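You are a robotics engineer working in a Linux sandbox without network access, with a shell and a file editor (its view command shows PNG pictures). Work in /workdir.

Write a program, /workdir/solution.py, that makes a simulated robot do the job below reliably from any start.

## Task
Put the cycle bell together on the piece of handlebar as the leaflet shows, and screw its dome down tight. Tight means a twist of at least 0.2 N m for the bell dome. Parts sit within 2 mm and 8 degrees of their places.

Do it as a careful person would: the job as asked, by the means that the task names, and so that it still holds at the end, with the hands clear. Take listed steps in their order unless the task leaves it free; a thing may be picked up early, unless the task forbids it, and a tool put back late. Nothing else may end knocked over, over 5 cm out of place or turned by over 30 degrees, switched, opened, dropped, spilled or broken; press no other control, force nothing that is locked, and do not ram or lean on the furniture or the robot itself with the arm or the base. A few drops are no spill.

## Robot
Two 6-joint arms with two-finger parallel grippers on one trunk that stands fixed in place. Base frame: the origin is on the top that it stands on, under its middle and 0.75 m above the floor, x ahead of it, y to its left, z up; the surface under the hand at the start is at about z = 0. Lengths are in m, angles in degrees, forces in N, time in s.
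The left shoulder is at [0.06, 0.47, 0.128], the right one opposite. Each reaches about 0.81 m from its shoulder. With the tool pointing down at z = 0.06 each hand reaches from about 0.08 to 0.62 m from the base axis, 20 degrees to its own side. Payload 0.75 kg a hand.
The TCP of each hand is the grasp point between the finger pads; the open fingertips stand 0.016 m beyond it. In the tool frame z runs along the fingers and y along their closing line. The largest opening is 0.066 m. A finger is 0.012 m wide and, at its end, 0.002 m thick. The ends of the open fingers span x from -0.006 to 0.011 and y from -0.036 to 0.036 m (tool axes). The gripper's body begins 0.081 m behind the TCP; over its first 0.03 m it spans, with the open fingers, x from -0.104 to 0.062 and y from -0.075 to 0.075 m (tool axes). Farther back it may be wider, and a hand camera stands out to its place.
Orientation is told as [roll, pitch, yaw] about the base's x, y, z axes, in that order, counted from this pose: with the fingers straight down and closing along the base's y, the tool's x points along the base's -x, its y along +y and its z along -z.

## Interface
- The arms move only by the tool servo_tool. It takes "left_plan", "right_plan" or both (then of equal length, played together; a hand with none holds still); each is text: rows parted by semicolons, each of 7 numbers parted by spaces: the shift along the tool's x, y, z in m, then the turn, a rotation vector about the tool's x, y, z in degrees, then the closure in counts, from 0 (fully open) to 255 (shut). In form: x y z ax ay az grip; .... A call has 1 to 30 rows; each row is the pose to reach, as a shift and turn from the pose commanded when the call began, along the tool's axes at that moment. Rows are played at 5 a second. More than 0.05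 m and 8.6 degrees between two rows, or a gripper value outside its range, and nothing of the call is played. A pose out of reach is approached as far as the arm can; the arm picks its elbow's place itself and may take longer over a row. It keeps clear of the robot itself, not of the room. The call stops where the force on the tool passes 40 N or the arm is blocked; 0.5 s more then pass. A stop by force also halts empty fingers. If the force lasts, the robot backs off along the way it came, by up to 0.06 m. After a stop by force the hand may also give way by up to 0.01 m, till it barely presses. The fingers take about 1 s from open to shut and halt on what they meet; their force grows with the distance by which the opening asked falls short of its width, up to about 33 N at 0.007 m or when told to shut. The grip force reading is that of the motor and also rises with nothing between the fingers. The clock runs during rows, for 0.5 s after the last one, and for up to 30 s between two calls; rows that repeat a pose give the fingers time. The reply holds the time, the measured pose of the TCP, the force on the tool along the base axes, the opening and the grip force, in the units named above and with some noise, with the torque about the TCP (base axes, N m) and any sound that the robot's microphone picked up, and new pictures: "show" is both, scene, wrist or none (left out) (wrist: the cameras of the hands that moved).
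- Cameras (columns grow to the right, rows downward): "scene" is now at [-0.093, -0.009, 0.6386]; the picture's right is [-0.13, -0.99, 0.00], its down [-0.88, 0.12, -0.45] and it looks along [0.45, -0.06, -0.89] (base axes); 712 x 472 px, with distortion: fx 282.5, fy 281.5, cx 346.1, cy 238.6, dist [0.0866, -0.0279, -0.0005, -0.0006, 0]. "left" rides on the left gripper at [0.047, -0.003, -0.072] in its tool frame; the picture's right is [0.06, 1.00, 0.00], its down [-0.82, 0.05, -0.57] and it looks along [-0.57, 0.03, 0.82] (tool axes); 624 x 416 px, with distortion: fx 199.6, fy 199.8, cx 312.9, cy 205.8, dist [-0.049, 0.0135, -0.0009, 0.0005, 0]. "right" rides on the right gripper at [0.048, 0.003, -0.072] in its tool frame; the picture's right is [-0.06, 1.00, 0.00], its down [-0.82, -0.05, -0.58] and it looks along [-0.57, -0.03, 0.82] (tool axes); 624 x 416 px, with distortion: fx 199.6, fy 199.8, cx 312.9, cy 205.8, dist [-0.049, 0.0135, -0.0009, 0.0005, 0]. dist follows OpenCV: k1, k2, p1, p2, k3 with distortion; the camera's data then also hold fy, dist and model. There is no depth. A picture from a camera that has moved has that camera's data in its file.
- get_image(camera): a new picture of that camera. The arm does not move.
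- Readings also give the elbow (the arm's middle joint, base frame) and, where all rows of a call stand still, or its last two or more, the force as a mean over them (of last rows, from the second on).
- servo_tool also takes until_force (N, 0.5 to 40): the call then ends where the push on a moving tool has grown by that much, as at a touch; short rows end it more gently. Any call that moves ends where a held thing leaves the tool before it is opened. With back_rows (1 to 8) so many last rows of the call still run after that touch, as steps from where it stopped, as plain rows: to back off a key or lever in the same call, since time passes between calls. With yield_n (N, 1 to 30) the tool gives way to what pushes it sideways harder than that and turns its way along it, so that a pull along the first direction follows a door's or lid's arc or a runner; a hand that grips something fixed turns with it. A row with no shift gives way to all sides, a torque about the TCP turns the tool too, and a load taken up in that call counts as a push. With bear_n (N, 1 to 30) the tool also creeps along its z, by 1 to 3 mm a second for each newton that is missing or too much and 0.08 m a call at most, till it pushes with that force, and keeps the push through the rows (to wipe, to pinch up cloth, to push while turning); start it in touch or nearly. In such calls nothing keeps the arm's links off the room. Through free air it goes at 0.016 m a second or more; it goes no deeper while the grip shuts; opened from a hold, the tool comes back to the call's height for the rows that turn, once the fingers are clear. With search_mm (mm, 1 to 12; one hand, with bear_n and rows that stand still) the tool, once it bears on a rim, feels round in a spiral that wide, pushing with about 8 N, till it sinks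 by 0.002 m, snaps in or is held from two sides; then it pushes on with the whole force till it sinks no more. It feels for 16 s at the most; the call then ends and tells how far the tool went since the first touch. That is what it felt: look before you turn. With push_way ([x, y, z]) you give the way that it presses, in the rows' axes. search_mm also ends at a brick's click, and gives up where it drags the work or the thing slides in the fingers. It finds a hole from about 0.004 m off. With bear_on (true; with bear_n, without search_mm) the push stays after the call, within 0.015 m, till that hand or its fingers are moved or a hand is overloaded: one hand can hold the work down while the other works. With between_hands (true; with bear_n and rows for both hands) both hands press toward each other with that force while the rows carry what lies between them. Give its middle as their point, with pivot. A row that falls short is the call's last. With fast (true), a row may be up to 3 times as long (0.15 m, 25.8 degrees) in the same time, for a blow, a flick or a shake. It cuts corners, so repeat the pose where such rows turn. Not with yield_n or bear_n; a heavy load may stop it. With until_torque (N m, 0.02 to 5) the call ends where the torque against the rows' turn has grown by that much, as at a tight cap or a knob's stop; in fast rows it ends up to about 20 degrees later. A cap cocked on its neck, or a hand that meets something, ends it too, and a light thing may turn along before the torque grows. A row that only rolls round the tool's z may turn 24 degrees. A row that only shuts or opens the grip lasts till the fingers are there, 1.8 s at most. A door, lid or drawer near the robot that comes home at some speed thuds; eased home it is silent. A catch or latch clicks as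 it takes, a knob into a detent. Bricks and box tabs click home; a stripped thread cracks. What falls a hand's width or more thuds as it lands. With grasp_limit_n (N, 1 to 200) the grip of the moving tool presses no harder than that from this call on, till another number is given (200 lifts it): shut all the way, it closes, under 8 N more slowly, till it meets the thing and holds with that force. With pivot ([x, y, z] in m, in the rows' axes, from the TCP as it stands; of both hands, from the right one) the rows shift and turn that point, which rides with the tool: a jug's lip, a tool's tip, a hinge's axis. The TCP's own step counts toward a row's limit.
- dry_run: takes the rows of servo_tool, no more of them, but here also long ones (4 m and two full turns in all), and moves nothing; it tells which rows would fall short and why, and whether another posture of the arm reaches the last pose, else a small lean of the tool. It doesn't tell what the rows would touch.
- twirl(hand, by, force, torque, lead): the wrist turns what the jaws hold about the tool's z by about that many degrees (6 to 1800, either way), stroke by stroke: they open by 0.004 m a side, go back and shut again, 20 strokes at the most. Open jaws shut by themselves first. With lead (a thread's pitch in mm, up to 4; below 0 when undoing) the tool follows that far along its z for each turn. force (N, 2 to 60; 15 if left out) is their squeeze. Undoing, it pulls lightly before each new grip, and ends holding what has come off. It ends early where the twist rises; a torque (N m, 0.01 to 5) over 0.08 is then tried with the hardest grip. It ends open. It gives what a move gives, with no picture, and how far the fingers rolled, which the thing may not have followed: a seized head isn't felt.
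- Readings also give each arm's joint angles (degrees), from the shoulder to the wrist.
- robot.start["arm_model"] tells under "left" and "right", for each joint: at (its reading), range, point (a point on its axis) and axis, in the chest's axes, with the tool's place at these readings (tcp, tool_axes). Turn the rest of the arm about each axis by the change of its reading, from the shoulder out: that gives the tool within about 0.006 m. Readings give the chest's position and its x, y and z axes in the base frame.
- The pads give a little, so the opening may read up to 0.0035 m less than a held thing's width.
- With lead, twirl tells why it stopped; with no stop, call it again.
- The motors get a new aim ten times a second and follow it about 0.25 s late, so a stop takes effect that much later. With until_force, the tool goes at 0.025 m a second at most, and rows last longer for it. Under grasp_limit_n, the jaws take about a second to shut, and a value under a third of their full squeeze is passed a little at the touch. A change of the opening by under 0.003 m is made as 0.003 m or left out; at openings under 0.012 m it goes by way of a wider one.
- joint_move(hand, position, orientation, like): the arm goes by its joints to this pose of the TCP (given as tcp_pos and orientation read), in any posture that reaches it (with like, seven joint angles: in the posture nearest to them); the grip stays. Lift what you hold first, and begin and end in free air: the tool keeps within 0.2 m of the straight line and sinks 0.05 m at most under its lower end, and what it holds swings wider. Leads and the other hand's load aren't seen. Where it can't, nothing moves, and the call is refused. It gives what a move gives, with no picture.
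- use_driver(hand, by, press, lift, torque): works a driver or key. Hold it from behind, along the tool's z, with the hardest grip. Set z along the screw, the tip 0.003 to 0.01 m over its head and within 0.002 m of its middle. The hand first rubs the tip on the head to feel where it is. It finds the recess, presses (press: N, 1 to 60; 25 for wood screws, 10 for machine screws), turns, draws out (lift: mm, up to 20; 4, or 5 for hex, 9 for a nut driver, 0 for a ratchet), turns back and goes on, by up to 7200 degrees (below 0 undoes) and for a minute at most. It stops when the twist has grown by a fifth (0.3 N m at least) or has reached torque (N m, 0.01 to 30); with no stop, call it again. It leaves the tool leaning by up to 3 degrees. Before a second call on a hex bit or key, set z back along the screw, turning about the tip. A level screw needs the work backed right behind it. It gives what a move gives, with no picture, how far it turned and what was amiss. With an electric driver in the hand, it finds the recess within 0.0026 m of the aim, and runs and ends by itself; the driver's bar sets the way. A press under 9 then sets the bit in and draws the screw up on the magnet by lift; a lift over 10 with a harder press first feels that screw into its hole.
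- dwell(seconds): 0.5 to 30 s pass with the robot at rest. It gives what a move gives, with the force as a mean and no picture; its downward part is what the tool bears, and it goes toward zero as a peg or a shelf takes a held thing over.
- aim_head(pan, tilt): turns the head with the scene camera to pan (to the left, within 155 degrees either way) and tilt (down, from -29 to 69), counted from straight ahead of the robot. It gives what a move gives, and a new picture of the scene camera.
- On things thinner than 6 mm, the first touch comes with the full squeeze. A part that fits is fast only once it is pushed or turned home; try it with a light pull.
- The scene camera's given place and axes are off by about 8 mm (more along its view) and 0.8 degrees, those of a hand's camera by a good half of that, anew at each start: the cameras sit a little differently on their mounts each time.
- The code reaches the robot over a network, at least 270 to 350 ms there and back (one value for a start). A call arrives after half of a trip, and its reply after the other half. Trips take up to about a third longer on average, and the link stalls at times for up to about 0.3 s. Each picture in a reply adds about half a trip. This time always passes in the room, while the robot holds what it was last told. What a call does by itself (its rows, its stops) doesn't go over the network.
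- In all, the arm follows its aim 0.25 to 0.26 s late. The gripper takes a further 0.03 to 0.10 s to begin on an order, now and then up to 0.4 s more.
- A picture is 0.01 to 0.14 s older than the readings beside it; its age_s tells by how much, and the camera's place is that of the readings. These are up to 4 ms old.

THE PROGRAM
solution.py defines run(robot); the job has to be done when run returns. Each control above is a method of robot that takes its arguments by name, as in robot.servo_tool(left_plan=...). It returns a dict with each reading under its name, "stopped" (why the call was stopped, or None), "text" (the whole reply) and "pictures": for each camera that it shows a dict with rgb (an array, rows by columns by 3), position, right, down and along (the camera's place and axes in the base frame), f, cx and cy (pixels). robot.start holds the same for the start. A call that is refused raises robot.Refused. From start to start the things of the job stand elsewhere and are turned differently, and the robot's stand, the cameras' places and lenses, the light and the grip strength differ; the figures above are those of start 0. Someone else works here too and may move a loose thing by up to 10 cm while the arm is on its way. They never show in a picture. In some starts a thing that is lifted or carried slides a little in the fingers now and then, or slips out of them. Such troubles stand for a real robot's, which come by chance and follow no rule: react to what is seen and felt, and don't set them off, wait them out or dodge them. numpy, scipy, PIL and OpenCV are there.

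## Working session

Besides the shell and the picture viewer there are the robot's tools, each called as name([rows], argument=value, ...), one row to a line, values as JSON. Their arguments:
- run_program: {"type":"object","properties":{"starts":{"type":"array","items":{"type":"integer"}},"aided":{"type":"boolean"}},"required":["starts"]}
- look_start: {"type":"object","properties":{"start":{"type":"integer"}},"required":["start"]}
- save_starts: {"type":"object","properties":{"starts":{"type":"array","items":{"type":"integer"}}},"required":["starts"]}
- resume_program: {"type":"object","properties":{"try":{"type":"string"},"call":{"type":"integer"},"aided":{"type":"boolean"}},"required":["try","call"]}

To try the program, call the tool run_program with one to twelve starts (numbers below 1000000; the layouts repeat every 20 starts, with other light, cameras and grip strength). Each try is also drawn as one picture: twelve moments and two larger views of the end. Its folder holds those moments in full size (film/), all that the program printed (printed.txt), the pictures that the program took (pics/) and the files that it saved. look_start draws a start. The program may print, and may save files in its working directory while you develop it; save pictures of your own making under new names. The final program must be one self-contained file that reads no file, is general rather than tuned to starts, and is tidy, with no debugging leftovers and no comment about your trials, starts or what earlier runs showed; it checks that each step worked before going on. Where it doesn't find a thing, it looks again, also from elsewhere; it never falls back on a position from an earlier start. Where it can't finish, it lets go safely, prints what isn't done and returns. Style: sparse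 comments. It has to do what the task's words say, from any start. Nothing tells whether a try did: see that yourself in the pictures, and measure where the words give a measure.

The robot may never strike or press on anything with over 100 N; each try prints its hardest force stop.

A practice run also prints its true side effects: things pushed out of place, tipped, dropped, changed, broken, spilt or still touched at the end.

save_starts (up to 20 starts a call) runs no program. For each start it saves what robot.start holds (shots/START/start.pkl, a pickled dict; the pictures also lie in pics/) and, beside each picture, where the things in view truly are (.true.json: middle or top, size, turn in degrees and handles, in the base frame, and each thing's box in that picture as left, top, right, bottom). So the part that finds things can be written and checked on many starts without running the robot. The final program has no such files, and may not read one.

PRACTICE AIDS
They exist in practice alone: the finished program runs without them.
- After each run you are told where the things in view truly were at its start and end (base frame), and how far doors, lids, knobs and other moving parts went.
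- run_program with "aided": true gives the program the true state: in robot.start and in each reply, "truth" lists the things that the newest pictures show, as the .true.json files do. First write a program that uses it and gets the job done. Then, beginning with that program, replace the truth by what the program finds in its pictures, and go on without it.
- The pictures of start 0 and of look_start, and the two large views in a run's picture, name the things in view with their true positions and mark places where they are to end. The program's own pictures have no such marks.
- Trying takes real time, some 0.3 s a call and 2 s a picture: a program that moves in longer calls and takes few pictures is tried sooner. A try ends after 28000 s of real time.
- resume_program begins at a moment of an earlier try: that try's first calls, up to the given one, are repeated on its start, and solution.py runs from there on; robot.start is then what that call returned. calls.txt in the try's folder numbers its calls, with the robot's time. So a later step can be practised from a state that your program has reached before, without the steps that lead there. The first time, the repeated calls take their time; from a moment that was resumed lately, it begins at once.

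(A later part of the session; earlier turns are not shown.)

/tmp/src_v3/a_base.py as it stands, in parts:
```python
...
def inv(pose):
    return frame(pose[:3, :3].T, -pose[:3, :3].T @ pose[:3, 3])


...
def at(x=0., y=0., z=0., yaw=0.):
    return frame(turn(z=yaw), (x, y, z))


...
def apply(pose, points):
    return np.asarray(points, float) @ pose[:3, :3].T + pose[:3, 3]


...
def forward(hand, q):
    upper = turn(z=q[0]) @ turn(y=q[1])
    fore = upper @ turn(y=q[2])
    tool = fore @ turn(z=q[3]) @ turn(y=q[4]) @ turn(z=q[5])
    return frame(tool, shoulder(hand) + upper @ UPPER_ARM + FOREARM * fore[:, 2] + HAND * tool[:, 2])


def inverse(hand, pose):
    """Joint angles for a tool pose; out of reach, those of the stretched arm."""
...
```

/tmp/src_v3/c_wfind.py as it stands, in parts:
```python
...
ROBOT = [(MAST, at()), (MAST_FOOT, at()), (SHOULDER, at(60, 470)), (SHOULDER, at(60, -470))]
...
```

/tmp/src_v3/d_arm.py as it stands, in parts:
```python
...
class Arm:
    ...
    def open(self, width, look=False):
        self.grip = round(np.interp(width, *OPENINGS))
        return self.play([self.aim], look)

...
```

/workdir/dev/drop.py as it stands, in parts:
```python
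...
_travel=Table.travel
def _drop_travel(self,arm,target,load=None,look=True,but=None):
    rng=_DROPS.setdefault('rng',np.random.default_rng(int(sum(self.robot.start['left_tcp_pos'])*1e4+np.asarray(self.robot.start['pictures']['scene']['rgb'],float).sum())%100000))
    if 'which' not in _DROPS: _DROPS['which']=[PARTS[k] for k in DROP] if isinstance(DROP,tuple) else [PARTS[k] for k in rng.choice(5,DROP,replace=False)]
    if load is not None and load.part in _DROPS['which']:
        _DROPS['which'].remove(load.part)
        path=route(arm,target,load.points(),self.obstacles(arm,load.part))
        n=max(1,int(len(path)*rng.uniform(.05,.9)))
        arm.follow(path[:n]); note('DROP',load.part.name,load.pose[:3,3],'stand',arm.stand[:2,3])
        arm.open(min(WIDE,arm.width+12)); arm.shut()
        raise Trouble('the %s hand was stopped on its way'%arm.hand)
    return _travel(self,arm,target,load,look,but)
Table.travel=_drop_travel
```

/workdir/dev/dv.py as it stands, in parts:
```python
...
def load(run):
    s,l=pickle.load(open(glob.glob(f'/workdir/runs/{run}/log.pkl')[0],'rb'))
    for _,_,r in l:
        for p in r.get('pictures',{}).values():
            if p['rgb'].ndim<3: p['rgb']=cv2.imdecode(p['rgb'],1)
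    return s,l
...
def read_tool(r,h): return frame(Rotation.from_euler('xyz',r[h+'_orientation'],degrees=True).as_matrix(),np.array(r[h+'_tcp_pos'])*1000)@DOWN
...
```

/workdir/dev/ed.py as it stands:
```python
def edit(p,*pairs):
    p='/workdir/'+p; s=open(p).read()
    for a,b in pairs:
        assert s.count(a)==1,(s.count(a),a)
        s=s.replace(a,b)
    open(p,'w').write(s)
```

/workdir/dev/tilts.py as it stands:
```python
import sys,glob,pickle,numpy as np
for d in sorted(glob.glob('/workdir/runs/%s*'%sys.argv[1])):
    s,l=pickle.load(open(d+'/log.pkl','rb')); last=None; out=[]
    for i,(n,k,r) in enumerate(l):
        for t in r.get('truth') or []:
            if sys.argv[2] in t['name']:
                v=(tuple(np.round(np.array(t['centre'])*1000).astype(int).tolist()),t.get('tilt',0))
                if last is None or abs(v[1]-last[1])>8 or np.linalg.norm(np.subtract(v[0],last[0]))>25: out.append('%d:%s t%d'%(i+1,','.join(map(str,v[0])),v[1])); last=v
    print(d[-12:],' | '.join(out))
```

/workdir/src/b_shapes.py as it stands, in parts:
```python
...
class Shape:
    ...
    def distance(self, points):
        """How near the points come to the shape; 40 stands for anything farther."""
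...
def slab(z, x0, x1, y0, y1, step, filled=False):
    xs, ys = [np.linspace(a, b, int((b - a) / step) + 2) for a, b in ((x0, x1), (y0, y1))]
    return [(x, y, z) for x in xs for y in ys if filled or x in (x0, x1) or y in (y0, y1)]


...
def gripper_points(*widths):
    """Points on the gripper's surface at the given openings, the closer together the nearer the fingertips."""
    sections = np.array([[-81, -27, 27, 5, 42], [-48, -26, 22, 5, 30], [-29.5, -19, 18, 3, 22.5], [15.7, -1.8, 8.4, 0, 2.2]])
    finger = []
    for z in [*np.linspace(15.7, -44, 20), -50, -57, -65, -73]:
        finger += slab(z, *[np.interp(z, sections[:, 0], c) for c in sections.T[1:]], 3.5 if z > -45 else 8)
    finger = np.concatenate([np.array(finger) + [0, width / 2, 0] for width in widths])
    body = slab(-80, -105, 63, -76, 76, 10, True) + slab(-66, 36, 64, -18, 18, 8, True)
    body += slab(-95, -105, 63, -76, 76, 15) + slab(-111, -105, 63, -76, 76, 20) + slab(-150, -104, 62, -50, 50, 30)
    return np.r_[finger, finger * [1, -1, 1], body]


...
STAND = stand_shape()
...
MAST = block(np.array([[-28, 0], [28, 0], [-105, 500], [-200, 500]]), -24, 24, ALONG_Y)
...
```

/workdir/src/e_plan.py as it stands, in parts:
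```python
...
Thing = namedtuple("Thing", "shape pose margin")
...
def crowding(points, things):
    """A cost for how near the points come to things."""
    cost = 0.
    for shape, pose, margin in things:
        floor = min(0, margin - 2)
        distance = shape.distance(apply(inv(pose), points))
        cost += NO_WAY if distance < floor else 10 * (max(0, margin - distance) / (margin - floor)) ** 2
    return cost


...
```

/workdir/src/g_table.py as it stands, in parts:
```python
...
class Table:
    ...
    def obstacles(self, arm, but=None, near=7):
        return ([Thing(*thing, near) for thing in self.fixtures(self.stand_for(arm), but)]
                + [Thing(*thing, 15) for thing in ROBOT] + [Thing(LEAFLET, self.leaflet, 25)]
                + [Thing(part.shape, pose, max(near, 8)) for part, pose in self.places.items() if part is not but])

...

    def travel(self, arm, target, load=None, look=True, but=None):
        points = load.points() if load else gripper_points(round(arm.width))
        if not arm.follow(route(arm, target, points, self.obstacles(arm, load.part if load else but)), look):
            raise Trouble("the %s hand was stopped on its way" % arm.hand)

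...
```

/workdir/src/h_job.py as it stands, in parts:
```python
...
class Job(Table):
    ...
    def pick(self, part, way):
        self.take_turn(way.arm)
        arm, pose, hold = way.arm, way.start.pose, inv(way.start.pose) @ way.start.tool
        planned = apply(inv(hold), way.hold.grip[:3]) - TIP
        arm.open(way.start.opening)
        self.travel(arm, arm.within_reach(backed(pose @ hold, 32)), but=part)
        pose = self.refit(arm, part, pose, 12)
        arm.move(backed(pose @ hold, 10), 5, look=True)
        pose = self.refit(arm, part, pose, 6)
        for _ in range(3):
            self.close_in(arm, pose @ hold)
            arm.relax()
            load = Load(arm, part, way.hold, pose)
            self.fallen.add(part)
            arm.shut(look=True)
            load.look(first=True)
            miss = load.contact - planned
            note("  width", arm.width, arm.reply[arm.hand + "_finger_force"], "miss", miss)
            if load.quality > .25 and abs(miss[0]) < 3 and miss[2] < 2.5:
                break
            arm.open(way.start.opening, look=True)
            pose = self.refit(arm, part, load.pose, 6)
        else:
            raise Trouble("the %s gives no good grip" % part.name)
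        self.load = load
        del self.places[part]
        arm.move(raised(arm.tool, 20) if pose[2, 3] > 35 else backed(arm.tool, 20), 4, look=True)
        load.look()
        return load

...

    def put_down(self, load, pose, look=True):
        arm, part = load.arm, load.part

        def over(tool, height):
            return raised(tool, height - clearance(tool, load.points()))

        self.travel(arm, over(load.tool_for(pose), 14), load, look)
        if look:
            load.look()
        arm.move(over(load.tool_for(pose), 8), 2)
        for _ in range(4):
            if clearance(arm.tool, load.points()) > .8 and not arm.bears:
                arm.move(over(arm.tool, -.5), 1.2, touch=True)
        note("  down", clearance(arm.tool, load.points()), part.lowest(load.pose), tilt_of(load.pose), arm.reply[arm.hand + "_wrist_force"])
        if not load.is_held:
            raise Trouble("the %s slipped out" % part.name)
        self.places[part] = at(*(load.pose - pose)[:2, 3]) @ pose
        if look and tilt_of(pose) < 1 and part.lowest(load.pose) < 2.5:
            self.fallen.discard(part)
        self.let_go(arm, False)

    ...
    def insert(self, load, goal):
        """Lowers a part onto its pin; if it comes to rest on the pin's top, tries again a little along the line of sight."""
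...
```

run_program(starts=[302,303,304,306,307,308], aided=true)

```text
start 302: the program ran to its end; ended at 230 s after 64 calls; force stops 0; side effects: none; picture: runs/028_start302/film.png
truly, at the start (base frame, m): red thumb lever middle [0.184, 0.078, 0.008], turned 133.0 degrees; cream gear wheel middle [0.404, 0.088, 0.005], turned -111.0 degrees; blue gear bridge middle [0.253, -0.1, 0.003], turned -110.0 degrees; bell striker middle [0.344, 0.172, 0.011], turned 21.0 degrees; bell dome middle [0.331, -0.267, 0.015], turned 38.0 degrees; striker rest middle [0.285, -0.18, 0.01], turned -90.0 degrees; bell leaflet middle [0.531, 0.069, 0.133], turned -91.0 degrees
truly, at the end (base frame, m): red thumb lever middle [0.184, 0.078, 0.008], turned 133.0 degrees; cream gear wheel middle [0.404, 0.088, 0.005], turned -111.0 degrees; blue gear bridge middle [0.253, -0.1, 0.003], turned -110.0 degrees; bell striker middle [0.344, 0.172, 0.011], turned 21.0 degrees; bell dome middle [0.146, -0.035, 0.015], turned -101.0 degrees; striker rest middle [0.285, -0.18, 0.01], turned -90.0 degrees; scrap tray middle [0.32, 0.57, 0.013], turned -90.0 degrees; cracked seal middle [0.415, 0.64, 0.007], turned -90.0 degrees; new seal middle [0.23, 0.65, 0.007], turned -90.0 degrees; bell leaflet middle [0.531, 0.069, 0.133], turned -91.0 degrees
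calls 64 pics 27 t 230.2 cpu 46

start 303: the program ran to its end; ended at 189 s after 51 calls; force stops 0; side effects: none; picture: runs/028_start303/film.png
truly, at the start (base frame, m): red thumb lever middle [0.26, 0.124, 0.008], turned -165.0 degrees; cream gear wheel middle [0.311, 0.085, 0.005], turned -25.0 degrees; blue gear bridge middle [0.193, -0.028, 0.003], turned -32.0 degrees; bell striker middle [0.213, -0.149, 0.011], turned -153.0 degrees; bell dome middle [0.123, -0.173, 0.015], turned 127.0 degrees; bell leaflet middle [0.52, -0.078, 0.133], turned -89.0 degrees; striker rest middle [0.235, -0.23, 0.01], turned -90.0 degrees
truly, at the end (base frame, m): red thumb lever middle [0.26, 0.124, 0.008], turned -165.0 degrees; cream gear wheel middle [0.311, 0.085, 0.005], turned -25.0 degrees; blue gear bridge middle [0.193, -0.028, 0.003], turned -32.0 degrees; bell striker middle [0.213, -0.149, 0.011], turned -153.0 degrees; bell dome middle [0.148, -0.204, 0.015], turned 121.0 degrees; scrap tray middle [0.27, 0.52, 0.013], turned -90.0 degrees; striker rest middle [0.235, -0.23, 0.01], turned -90.0 degrees; cracked seal middle [0.365, 0.59, 0.007], turned -90.0 degrees; new seal middle [0.18, 0.6, 0.007], turned -90.0 degrees; bell leaflet middle [0.52, -0.078, 0.133], turned -89.0 degrees; pump leaflet middle [0.539, 0.71, 0.133], turned -90.0 degrees
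Trouble: the right hand was stopped on its way.
Trouble: the right hand was stopped on its way.
Trouble: the dome has moved.
calls 51 pics 26 t 188.8 cpu 55

start 304: the program ran to its end; ended at 308 s after 86 calls; force stops 0; side effects: none; picture: runs/028_start304/film.png
truly, at the start (base frame, m): red thumb lever middle [0.274, 0.089, 0.008], turned 63.0 degrees; cream gear wheel middle [0.481, -0.018, 0.005], turned 26.0 degrees; blue gear bridge middle [0.441, -0.083, 0.003], turned -78.0 degrees; bell striker middle [0.485, 0.083, 0.011], turned 27.0 degrees; bell dome middle [0.214, -0.072, 0.015], turned 37.0 degrees; striker rest middle [0.335, -0.18, 0.01], turned -90.0 degrees; bell leaflet middle [0.644, 0.005, 0.133], turned -90.0 degrees
truly, at the end (base frame, m): red thumb lever middle [0.274, 0.089, 0.008], turned 63.0 degrees; cream gear wheel middle [0.481, -0.018, 0.005], turned 26.0 degrees; blue gear bridge middle [0.441, -0.083, 0.003], turned -78.0 degrees; bell striker middle [0.485, 0.083, 0.011], turned 27.0 degrees; bell dome middle [0.194, 0.01, 0.015], turned -129.0 degrees; striker rest middle [0.335, -0.18, 0.01], turned -90.0 degrees; scrap tray middle [0.37, 0.57, 0.013], turned -90.0 degrees; new seal middle [0.28, 0.65, 0.007], turned -90.0 degrees; cracked seal middle [0.465, 0.64, 0.007], turned -90.0 degrees
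Trouble: the dome is not where it was seen.
calls 86 pics 38 t 307.6 cpu 62

start 306: the program ran to its end; ended at 330 s after 87 calls; force stops 1, the hardest at 42 N; side effects: none; picture: runs/028_start306/film.png
truly, at the start (base frame, m): red thumb lever middle [0.358, -0.091, 0.008], turned -4.0 degrees; cream gear wheel middle [0.15, 0.075, 0.005], turned -156.0 degrees; blue gear bridge middle [0.358, -0.215, 0.003], turned -75.0 degrees; bell striker middle [0.087, -0.058, 0.011], turned -83.0 degrees; bell dome middle [0.347, -0.306, 0.015], turned -140.0 degrees; striker rest middle [0.235, -0.28, 0.01], turned -90.0 degrees; bell leaflet middle [0.533, -0.052, 0.133], turned -87.0 degrees
truly, at the end (base frame, m): red thumb lever middle [0.358, -0.091, 0.008], turned -4.0 degrees; cream gear wheel middle [0.15, 0.075, 0.005], turned -156.0 degrees; blue gear bridge middle [0.358, -0.215, 0.003], turned -75.0 degrees; bell striker middle [0.087, -0.058, 0.011], turned -83.0 degrees; bell dome middle [0.147, 0.019, 0.015], turned 135.0 degrees; scrap tray middle [0.27, 0.47, 0.013], turned -90.0 degrees; striker rest middle [0.235, -0.28, 0.01], turned -90.0 degrees; cracked seal middle [0.365, 0.54, 0.007], turned -90.0 degrees; new seal middle [0.18, 0.55, 0.007], turned -90.0 degrees; pump leaflet middle [0.539, 0.66, 0.133], turned -90.0 degrees; bell leaflet middle [0.533, -0.052, 0.133], turned -87.0 degrees
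Trouble: the right hand does not get to its place.
calls 87 pics 40 t 330.0 cpu 76

start 307: the program ran to its end; ended at 269 s after 77 calls; force stops 0; side effects: none; picture: runs/028_start307/film.png
truly, at the start (base frame, m): red thumb lever middle [0.448, 0.25, 0.008], turned -163.0 degrees; cream gear wheel middle [0.256, 0.14, 0.005], turned 74.0 degrees; blue gear bridge middle [0.462, -0.124, 0.003], turned -80.0 degrees; bell striker middle [0.391, -0.257, 0.011], turned -129.0 degrees; bell dome middle [0.276, -0.029, 0.015], turned -173.0 degrees; striker rest middle [0.335, -0.18, 0.01], turned -90.0 degrees; bell leaflet middle [0.629, -0.026, 0.133], turned -92.0 degrees
truly, at the end (base frame, m): red thumb lever middle [0.448, 0.25, 0.008], turned -163.0 degrees; cream gear wheel middle [0.256, 0.14, 0.005], turned 74.0 degrees; blue gear bridge middle [0.462, -0.124, 0.003], turned -80.0 degrees; bell striker middle [0.391, -0.257, 0.011], turned -129.0 degrees; bell dome middle [0.188, 0.06, 0.015], turned -104.0 degrees; striker rest middle [0.335, -0.18, 0.01], turned -90.0 degrees; scrap tray middle [0.37, 0.57, 0.013], turned -90.0 degrees; new seal middle [0.28, 0.65, 0.007], turned -90.0 degrees; cracked seal middle [0.465, 0.64, 0.007], turned -90.0 degrees
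calls 77 pics 34 t 268.7 cpu 50

start 308: the program ran to its end; ended at 223 s after 62 calls; force stops 0; side effects: none; picture: runs/028_start308/film.png
truly, at the start (base frame, m): red thumb lever middle [0.258, 0.02, 0.008], turned 115.0 degrees; cream gear wheel middle [0.475, -0.019, 0.005], turned -16.0 degrees; blue gear bridge middle [0.324, 0.011, 0.003], turned -93.0 degrees; bell striker middle [0.477, 0.025, 0.011], turned -151.0 degrees; bell dome middle [0.385, 0.163, 0.015], turned -40.0 degrees; striker rest middle [0.335, -0.18, 0.01], turned -90.0 degrees; bell leaflet middle [0.637, -0.006, 0.133], turned -88.0 degrees
truly, at the end (base frame, m): red thumb lever middle [0.258, 0.02, 0.008], turned 115.0 degrees; cream gear wheel middle [0.475, -0.019, 0.005], turned -16.0 degrees; blue gear bridge middle [0.324, 0.011, 0.003], turned -93.0 degrees; bell striker middle [0.477, 0.025, 0.011], turned -151.0 degrees; bell dome middle [0.181, 0.117, 0.015], turned -6.0 degrees; striker rest middle [0.335, -0.18, 0.01], turned -90.0 degrees; scrap tray middle [0.37, 0.57, 0.013], turned -90.0 degrees; new seal middle [0.28, 0.65, 0.007], turned -90.0 degrees; cracked seal middle [0.465, 0.64, 0.007], turned -90.0 degrees
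calls 62 pics 27 t 222.9 cpu 48
```

```bash
cd /workdir && python3 dev/tilts.py 028 dome; for s in 303 306; do echo; grep -v "sees \(str\|thumb\|gear\)\|calib\|stand \[" runs/028_start$s/notes.txt | cut -c1-170 | grep -B7 -A1 "TROUBLE" | head -34; done
```

```text
028_start302 1:331,-267,15 t0 | 23:272,-174,111 t41 | 24:124,-4,133 t115 | 25:125,-2,67 t115 | 29:145,-24,15 t180 | 48:166,-89,72 t151 | 49:108,-26,162 t57 | 50:115,-22,72 t53 | 54:146,-35,15 t0
028_start303 1:123,-173,15 t0 | 23:152,-160,15 t0 | 48:148,-204,15 t0
028_start304 1:214,-72,15 t0 | 34:177,-67,76 t54 | 35:139,-39,103 t115 | 36:139,-39,66 t115 | 40:171,-36,15 t180 | 60:159,4,104 t105 | 61:151,36,77 t52 | 65:194,10,15 t0
028_start306 1:347,-306,15 t0 | 23:255,-103,111 t51 | 24:168,162,154 t116 | 25:168,161,60 t119 | 29:180,146,15 t179 | 71:75,111,52 t107 | 72:117,-7,108 t50 | 73:117,-6,74 t50 | 77:147,19,15 t0
028_start307 1:276,-29,15 t0 | 35:187,-48,70 t59 | 36:134,-30,104 t117 | 37:133,-30,70 t117 | 41:168,-27,15 t180 | 60:194,-44,89 t151 | 61:154,78,151 t51 | 62:154,78,70 t51 | 66:188,60,15 t0
028_start308 1:385,163,15 t0 | 24:282,136,72 t68 | 25:234,109,71 t122 | 29:247,131,15 t180 | 48:236,195,71 t148 | 49:132,125,129 t70 | 50:154,101,77 t49 | 54:181,117,15 t0

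[17]   refit [0.03 0.91 1.33] 0.02 0.83 at [ 125.76 -174.25    1.24]
[18]   refit [-0.19 -0.4   0.05] -0.05 0.88 at [ 125.57 -174.64    1.29]
[19]   at [-0.24 -0.07  0.56] [0.2, 1.4, 2.1]
[21]    held [ 0.12  0.01  0.27 -0.16 -0.01 -2.03] 0.88 loose [ 0.15 -0.02  0.23 -0.02 -0.18 -3.71] 0.91
[21]   width 57.30 32.60 miss [-0.31  0.02  0.45]
[22]    held [-0.06  0.02  0.09 -0.05  0.21 -0.86] 0.66 loose [-0.04 -0.07 -0.02 -0.04  0.73 -8.79] 0.69
[23] STOPPED stopped in row 7 (right hand): the held thing left the tool; the commanded pose is now the measured one
[23] TROUBLE the right hand was stopped on its way
[26] ===== _flip
[30]   sees dome 0.72 [ 150.46 -161.02   -0.01] 0.80 0.00 moved inf
[32]   sees dome 0.75 [ 154.71 -161.33   -0.11] 6.14 0.00 moved 4.26
[32]   first look 0.76 [ 154.75 -161.24   -0.63] 7.78 0.05 -0.65
[34]   examined 2 0.79 [ 154.68 -161.19    0.36] -4.18 0.10 0.31
[34]  plan right final 0.05 (0, 0, 7.5, 0, 58.6, 3.5, 0, False, 0) lean 0 open 65.60 costs 0.04 0.01 [277.09 -20.33]
[34] UPSET 19.50 36 118.00
[36] REPLY right hand out of reach, approached as far as the arm can row 17 (row 17: the arm would meet the robot's body; short by 0.01 m and 0.0 degrees)
[36] TROUBLE the right hand was stopped on its way
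[38] REPLY right hand out of reach, approached as far as the arm can row 1 (row 1: the arm would meet the robot's body; short by 0.011 m and 1.0 degrees)
--
[42]   sees dome 0.69 [ 150.83 -180.67   -0.  ] -1.41 0.00 moved 19.85
[44]   sees dome 0.75 [ 155.78 -180.99   -0.14] 7.16 0.00 moved 4.96
[44]   first look 0.76 [ 155.82 -180.89   -0.81] 8.94 0.06 -0.84
[46]   examined 2 0.78 [ 155.18 -180.64    0.18] -3.29 0.04 0.17
[46]  plan right final 0.01 (0, 0, 7.5, 0, 58.6, 3.5, 0, False, 0) lean 0 open 65.60 costs 0.00 0.01 [277.09 -20.33]
[46] UPSET 19.50 36 118.00
[48]   refit [ -1.32 -10.82   1.01] 0.05 0.16 at [ 153.86 -191.45    1.19]
[48] TROUBLE the dome has moved
[48] ===== retire

[46]   examined 2 0.89 [175.64 147.83  30.22] -165.39 179.88 1.22
[46]  plan right RELAY to tilt 49 41.79 (0, 0, 7.5, 0, 58.6, 3.5, 0, False, 0) lean -132 open 65.60 costs 2.18 35.60 [ 154.6 -140. ]
[50]   refit [ 1.57  0.69 -1.11] -10.64 0.91 at [177.21 148.52  29.11]
[51]   refit [-1.97  0.57 -1.06] -75.96 0.88 at [175.23 149.09  28.05]
[52]   at [ 9.33  2.82 19.52] [1.3, -9.5, 34.5]
[53] STOPPED stopped in row 12 (right hand): the force on the tool passed its limit at 42 N (the readings are from after the stop); the commanded pose is now the measured
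[53]   at [ 8.44  3.52 18.48] [-0.4, 0.7, 0.1]
[53] TROUBLE the right hand does not get to its place
[55] ===== _right
```

```bash
cd /workdir && cat > /tmp/k.py <<'E'
import sys; sys.path.insert(0,'/workdir/dev')
from dv import *
ims=[]
for run,calls in (('028_start306',(50,51,52,53)),('028_start303',(34,35,36,37,38,39,40,47,48))):
    s,l=load(run)
    for i in calls:
        n,k,r=l[i-1]; h='right'
        T=read_tool(r,h); print(run[-3:],i,round(r['t']),T[:3,3].round(),'z',T[:3,2],'x',T[:3,0],'wrist',(T[:3,3]-200*T[:3,2]).round(),'q',inverse(h,T).round(),r[h+'_wrist_force'],[ (np.array(t['centre'])*1000) for t in r.get('truth',[]) if 'dome' in t['name']])
        if h in r.get('pictures',{}) and i in (50,51,48,34): ims.append(r['pictures'][h]['rgb'])
cv2.imwrite('/tmp/k.png',np.vstack([np.hstack(ims[:2]),np.hstack(ims[2:4])])[...,::-1])
E
python3 /tmp/k.py; ls runs/028_start306/film
```

```text
306 50 187 [198. 119.  58.] z [-0.39  0.64 -0.66] x [-0.36  0.56  0.75] wrist [277.  -9. 190.] q [65. 40. 75. 56. 49. 90.] [1.6, 1.5, 13.9] [array([180., 145.,  15.])]
306 51 189 [197. 135.  55.] z [-0.39  0.66 -0.65] x [-0.32  0.56  0.76] wrist [274.   4. 185.] q [66. 43. 72. 57. 48. 92.] [-0.9, -9.5, 19.0] [array([180., 145.,  15.])]
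306 52 194 [194. 141.  50.] z [-0.35  0.66 -0.66] x [-0.37  0.55  0.75] wrist [264.   9. 183.] q [67. 43. 72. 55. 45. 92.] [1.3, -9.5, 34.5] [array([180., 145.,  15.])]
306 53 197 [193. 142.  49.] z [-0.34  0.66 -0.67] x [-0.38  0.55  0.74] wrist [262.   9. 182.] q [67. 43. 72. 55. 45. 91.] [-0.4, 0.7, 0.1] [array([180., 145.,  15.])]
303 34 114 [ 155. -160.   65.] z [ 0.02 -0.01 -1.  ] x [ 0.96 -0.29  0.03] wrist [ 150. -158.  265.] q [ 74.   2. 120.  -2.  58. -88.] [0.1, 0.5, 2.9] [array([ 152., -160.,   15.])]
303 35 120 [ 154. -160.   64.] z [ 0.02 -0.01 -1.  ] x [ 0.96 -0.29  0.03] wrist [ 150. -158.  264.] q [ 74.   2. 120.  -2.  58. -88.] [-0.2, -0.1, 0.4] [array([ 152., -160.,   15.])]
303 36 124 [ 134. -145.   46.] z [ 0.42 -0.44 -0.79] x [ 0.51 -0.61  0.61] wrist [ 50. -57. 205.] q [ 91.  23. 103. -24.  84. -30.] [0.8, -3.8, 0.2] [array([ 152., -179.,   15.])]
303 37 126 [ 133. -144.   46.] z [ 0.42 -0.44 -0.8 ] x [ 0.51 -0.61  0.6 ] wrist [ 50. -56. 205.] q [ 91.  23. 103. -24.  84. -30.] [0.1, -3.8, -0.3] [array([ 152., -179.,   15.])]
303 38 127 [ 134. -144.   46.] z [ 0.42 -0.44 -0.8 ] x [ 0.51 -0.61  0.6 ] wrist [ 50. -56. 206.] q [ 91.  23. 103. -24.  84. -30.] [-0.2, -4.4, -0.1] [array([ 152., -179.,   15.])]
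303 39 132 [ 246. -241.  144.] z [ 0.05 -0.36 -0.93] x [-0.39 -0.87  0.31] wrist [ 236. -170.  330.] q [ 60.   1. 108. -13.  88.  -6.] [0.1, 0.6, -3.8] [array([ 152., -179.,   15.])]
303 40 137 [ 342. -370.  224.] z [-0.01 -0.03 -1.  ] x [-1.    0.01  0.01] wrist [ 343. -365.  424.] q [ 20. -11. 103.  -1.  89.  21.] [1.6, 1.2, -2.6] [array([ 152., -179.,   15.])]
303 47 172 [ 158. -177.   63.] z [ 0.02 -0.01 -1.  ] x [ 0.95 -0.31  0.02] wrist [ 153. -175.  263.] q [ 72.  -0. 123.  -2.  57. -89.] [-1.1, -2.2, 0.0] [array([ 152., -179.,   15.])]
303 48 177 [ 137. -155.   45.] z [ 0.42 -0.44 -0.79] x [ 0.52 -0.6   0.61] wrist [ 53. -67. 204.] q [ 91.  21. 106. -25.  83. -31.] [0.1, -4.3, 0.5] [array([ 148., -204.,   15.])]
00_0s.png
01_17s.png
02_37s.png
03_61s.png
04_83s.png
05_104s.png
06_128s.png
07_155s.png
08_197s.png
09_236s.png
10_283s.png
11_330s.png
```

View /tmp/k.png

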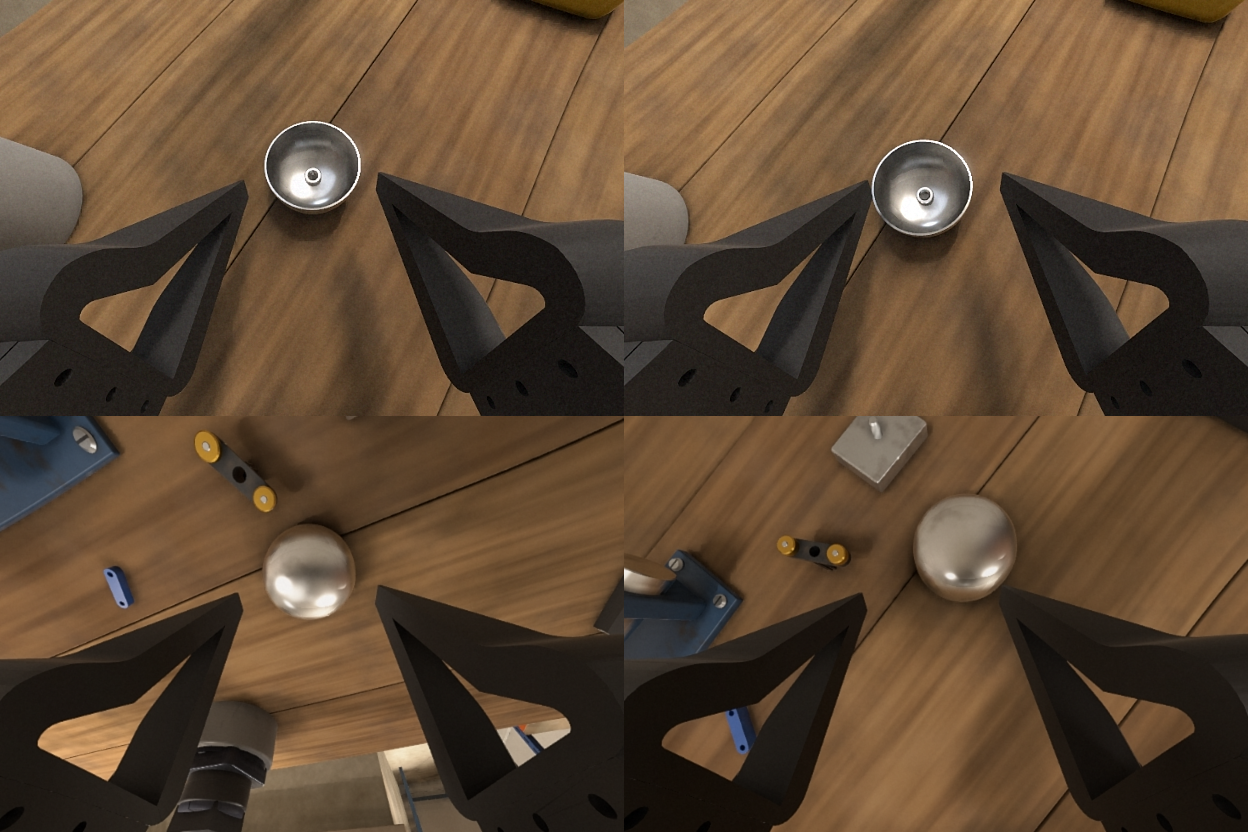

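View /workdir/runs/028_start306/film/08_197s.png

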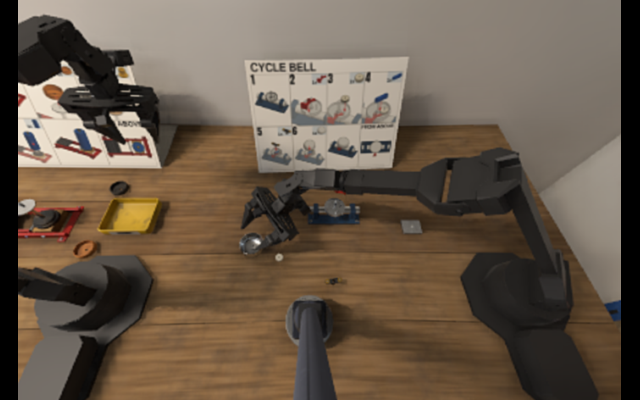

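```bash
cd /workdir && grep "stand \[" runs/028_start306/notes.txt runs/028_start303/notes.txt; cat > /tmp/k2.py <<'E'
import sys,re; sys.path.insert(0,'/workdir/dev')
from dv import *
run='028_start306'
s,l=load(run)
line=[x for x in open('runs/%s/notes.txt'%run) if ' stand [' in x][0]
v=[float(x) for x in re.findall(r'-?\d+\.\d*',line)]
S=at(v[0],v[1],0,v[2]); off=np.array(v[3:9]); base=at(v[9],v[10])
for i in (50,51,52,53):
    T=base@forward('right',inverse('right',read_tool(l[i-1][2],'right'))+off)
    P=gripper_points(66); W=apply(inv(S)@T,P); d=np.array([STAND.distance(w[None]) for w in W]); j=d.argmin()
    print(i,T[:3,3],'min d',d[j],'local',P[j],'stand frame',W[j],'lowest',W[:,2].min())
    for nm,p in (('handlebar end',(0,68,40)),('post',(0,0,78)),('bracket',(0,50,42))): print('    ',nm,apply(inv(T)@S,p))
E
python3 /tmp/k2.py
```

```text
runs/028_start306/notes.txt:[13]   stand [271.5  -65.65] -2.17 offsets [ 0.    0.27  0.02 -0.53  1.31 -0.53] base [0.54 4.93]
runs/028_start306/notes.txt:[42]   stand [271.5  -65.65] -3.00 offsets [-0.    0.44 -0.44  0.71 -1.99 -0.29] base [-10.64   4.42]
runs/028_start303/notes.txt:[13]   stand [277.09 -20.33] 1.18 offsets [ 0.    0.24  0.13  1.67 -0.55 -0.51] base [ 4.63 -3.85]
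50 [195.2  120.19  53.66] min d 1.2351434115622624 local [-105.     -6.91  -95.  ] stand frame [-6.74 64.35 39.33] lowest 29.181744334541442
     handlebar end [-105.14    0.69  -96.17]
     post [-113.96  -39.02 -162.6 ]
     bracket [-113.46   -9.81 -108.36]
51 [194.3  136.52  50.57] min d 4.38182644683674 local [-105.    0. -111.] stand frame [ 0.35 72.38 44.42] lowest 23.141530507694505
     handlebar end [-110.61   -2.69 -110.67]
     post [-119.41  -41.09 -177.87]
     bracket [-119.01  -12.76 -123.16]
52 [190.73 142.44  45.91] min d 10.733343985757628 local [-105.    0. -111.] stand frame [-2.45 78.73 42.64] lowest 18.80648588119167
     handlebar end [-113.72   -4.12 -116.94]
     post [-122.17  -40.87 -185.1 ]
     bracket [-121.92  -14.17 -129.57]
53 [189.83 143.15  44.88] min d 11.468231400556288 local [-105.  -19. -111.] stand frame [-18.73  68.87  41.54] lowest 17.52917545541096
     handlebar end [-114.37   -4.14 -117.74]
     post [-122.81  -40.46 -186.13]
     bracket [-122.54  -14.19 -130.4 ]
```

```bash
cd /workdir && OMP_NUM_THREADS=1 python3 /tmp/p.py > /tmp/p_before.txt; python3 - <<'E'
import sys; sys.path.insert(0,'/workdir/dev')
from ed import edit
edit('src/b_shapes.py',
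("""    body += slab(-95, -105, 63, -76, 76, 15) + slab(-111, -105, 63, -76, 76, 20) + slab(-150, -104, 62, -50, 50, 30)
""","""    for z, x in ((-95, -112), (-111, -118), (-130, -118), (-150, -118)):
        body += slab(z, x, 63, -76, 76, 15)
"""))
edit('src/e_plan.py',("        floor = min(0, margin - 2)\n","        floor = np.clip(0, margin - 15, margin - 2)\n"))
edit('src/g_table.py',
("[Thing(*thing, 15) for thing in ROBOT]","[Thing(shape, pose, 35 if shape is MAST else 15) for shape, pose in ROBOT]"),
("look=True, but=None):","look=True):"),
("self.obstacles(arm, load.part if load else but)","self.obstacles(arm)"))
edit('src/h_job.py',(", 32)), but=part)",", 32)))"))
edit('dev/drop.py',(",look=True,but=None):",",look=True):"),("load,look,but)","load,look)"))
E
OMP_NUM_THREADS=1 python3 /tmp/p.py > /tmp/p_after.txt; diff <(sed 's/ [0-9]*s$//' /tmp/p_before.txt) <(sed 's/ [0-9]*s$//' /tmp/p_after.txt)
```

```text
3,4c3,4
<  1 | R4.9 g180 l12 | L1.6 g0 l0 | L3.8 g90 l0 | L6.0 g90 l-12 | L0.0 g0 l0
<  2 | R2.7 g180 l0 | L3.2 g0 l0 | R2.7 g90 l0 | L1.9 g90 l0 | R0.5 g0 l0
---
>  1 | R6.6 g180 l12 | L1.6 g0 l0 | L3.9 g90 l0 | L8.0 g90 l-24 | L0.0 g0 l0
>  2 | R2.7 g180 l0 | L4.0 g0 l12 | R2.7 g90 l0 | L1.9 g90 l0 | R0.5 g0 l0
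7,8c7,8
<  5 | L2.7 g180 l0 | L0.5 g0 l0 | R7.9 g0 l0 >t0 R2.5 g90 l0 | R3.0 g90 l0 | L0.0 g0 l0
<  6 | R2.9 g180 l0 | R0.8 g0 l0 | R2.8 g90 l0 | R2.1 g90 l0 | R0.0 g0 l0
---
>  5 | L2.7 g180 l0 | L0.5 g0 l0 | R7.9 g0 l0 >t0 R2.5 g90 l0 | R3.4 g90 l0 | L0.0 g0 l0
>  6 | R2.9 g180 l0 | R0.8 g0 l0 | R2.8 g90 l0 | R3.5 g90 l12 | R0.0 g0 l0
12,13c12,13
< 10 | R2.8 g180 l0 | L1.6 g0 l0 | R8.0 g0 l12 | R3.2 g90 l0 | R0.0 g0 l0
< 11 | L2.8 g180 l0 | L1.7 g0 l12 | L2.9 g90 l0 | L3.6 g90 l0 | L0.0 g0 l0
---
> 10 | R2.8 g180 l0 | L1.6 g0 l0 | R8.0 g0 l12 | R3.2 g90 l0 | R0.2 g0 l0
> 11 | L2.8 g180 l0 | L1.7 g0 l12 | L2.9 g90 l0 | L3.6 g90 l0 | L0.2 g0 l0
20,21c20,21
< 18 | R4.7 g20 l0 | R0.8 g0 l0 | R2.6 g90 l0 | R2.0 g90 l0 | R0.0 g0 l0
< 19 | L3.1 g180 l0 | L0.8 g0 l0 | L3.2 g90 l0 | R9.3 g0 l12 >t0 L2.1 g90 l0 | L0.0 g0 l0
---
> 18 | R4.8 g20 l0 | R0.8 g0 l0 | R2.6 g90 l0 | R2.0 g90 l0 | R0.0 g0 l0
> 19 | L3.5 g180 l0 | L3.4 g0 l12 | L3.2 g90 l0 | R11.0 g0 l24 >t0 L2.1 g90 l0 | L0.0 g0 l0
```

```bash
cd /workdir && sed -i 's/np.clip(0, margin - 15, margin - 2)/np.clip(0, margin - 25, margin - 2)/' src/e_plan.py && sed -i 's/35 if shape is MAST else 15/39 if shape is MAST else 15/' src/g_table.py && OMP_NUM_THREADS=1 python3 /tmp/p.py > /tmp/p_after.txt; diff <(sed 's/ [0-9]*s$//' /tmp/p_before.txt) <(sed 's/ [0-9]*s$//' /tmp/p_after.txt) | grep '>'; dev/build.sh; echo "DROP=2" >> solution.py; cat dev/drop.py >> solution.py
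```

```text
>  6 | R2.9 g180 l0 | R0.8 g0 l0 | R2.8 g90 l0 | R3.5 g90 l12 | R0.0 g0 l0
> 10 | R2.8 g180 l0 | L1.6 g0 l0 | R8.0 g0 l12 | R3.2 g90 l0 | R0.2 g0 l0
> 11 | L2.8 g180 l0 | L1.7 g0 l12 | L2.9 g90 l0 | L3.6 g90 l0 | L0.2 g0 l0
< 19 | L3.1 g180 l0 | L0.8 g0 l0 | L3.2 g90 l0 | R9.3 g0 l12 >t0 L2.1 g90 l0 | L0.0 g0 l0
> 19 | L3.1 g180 l0 | L3.4 g0 l12 | L3.2 g90 l0 | R9.3 g0 l12 >t0 L2.1 g90 l0 | L0.0 g0 l0
```

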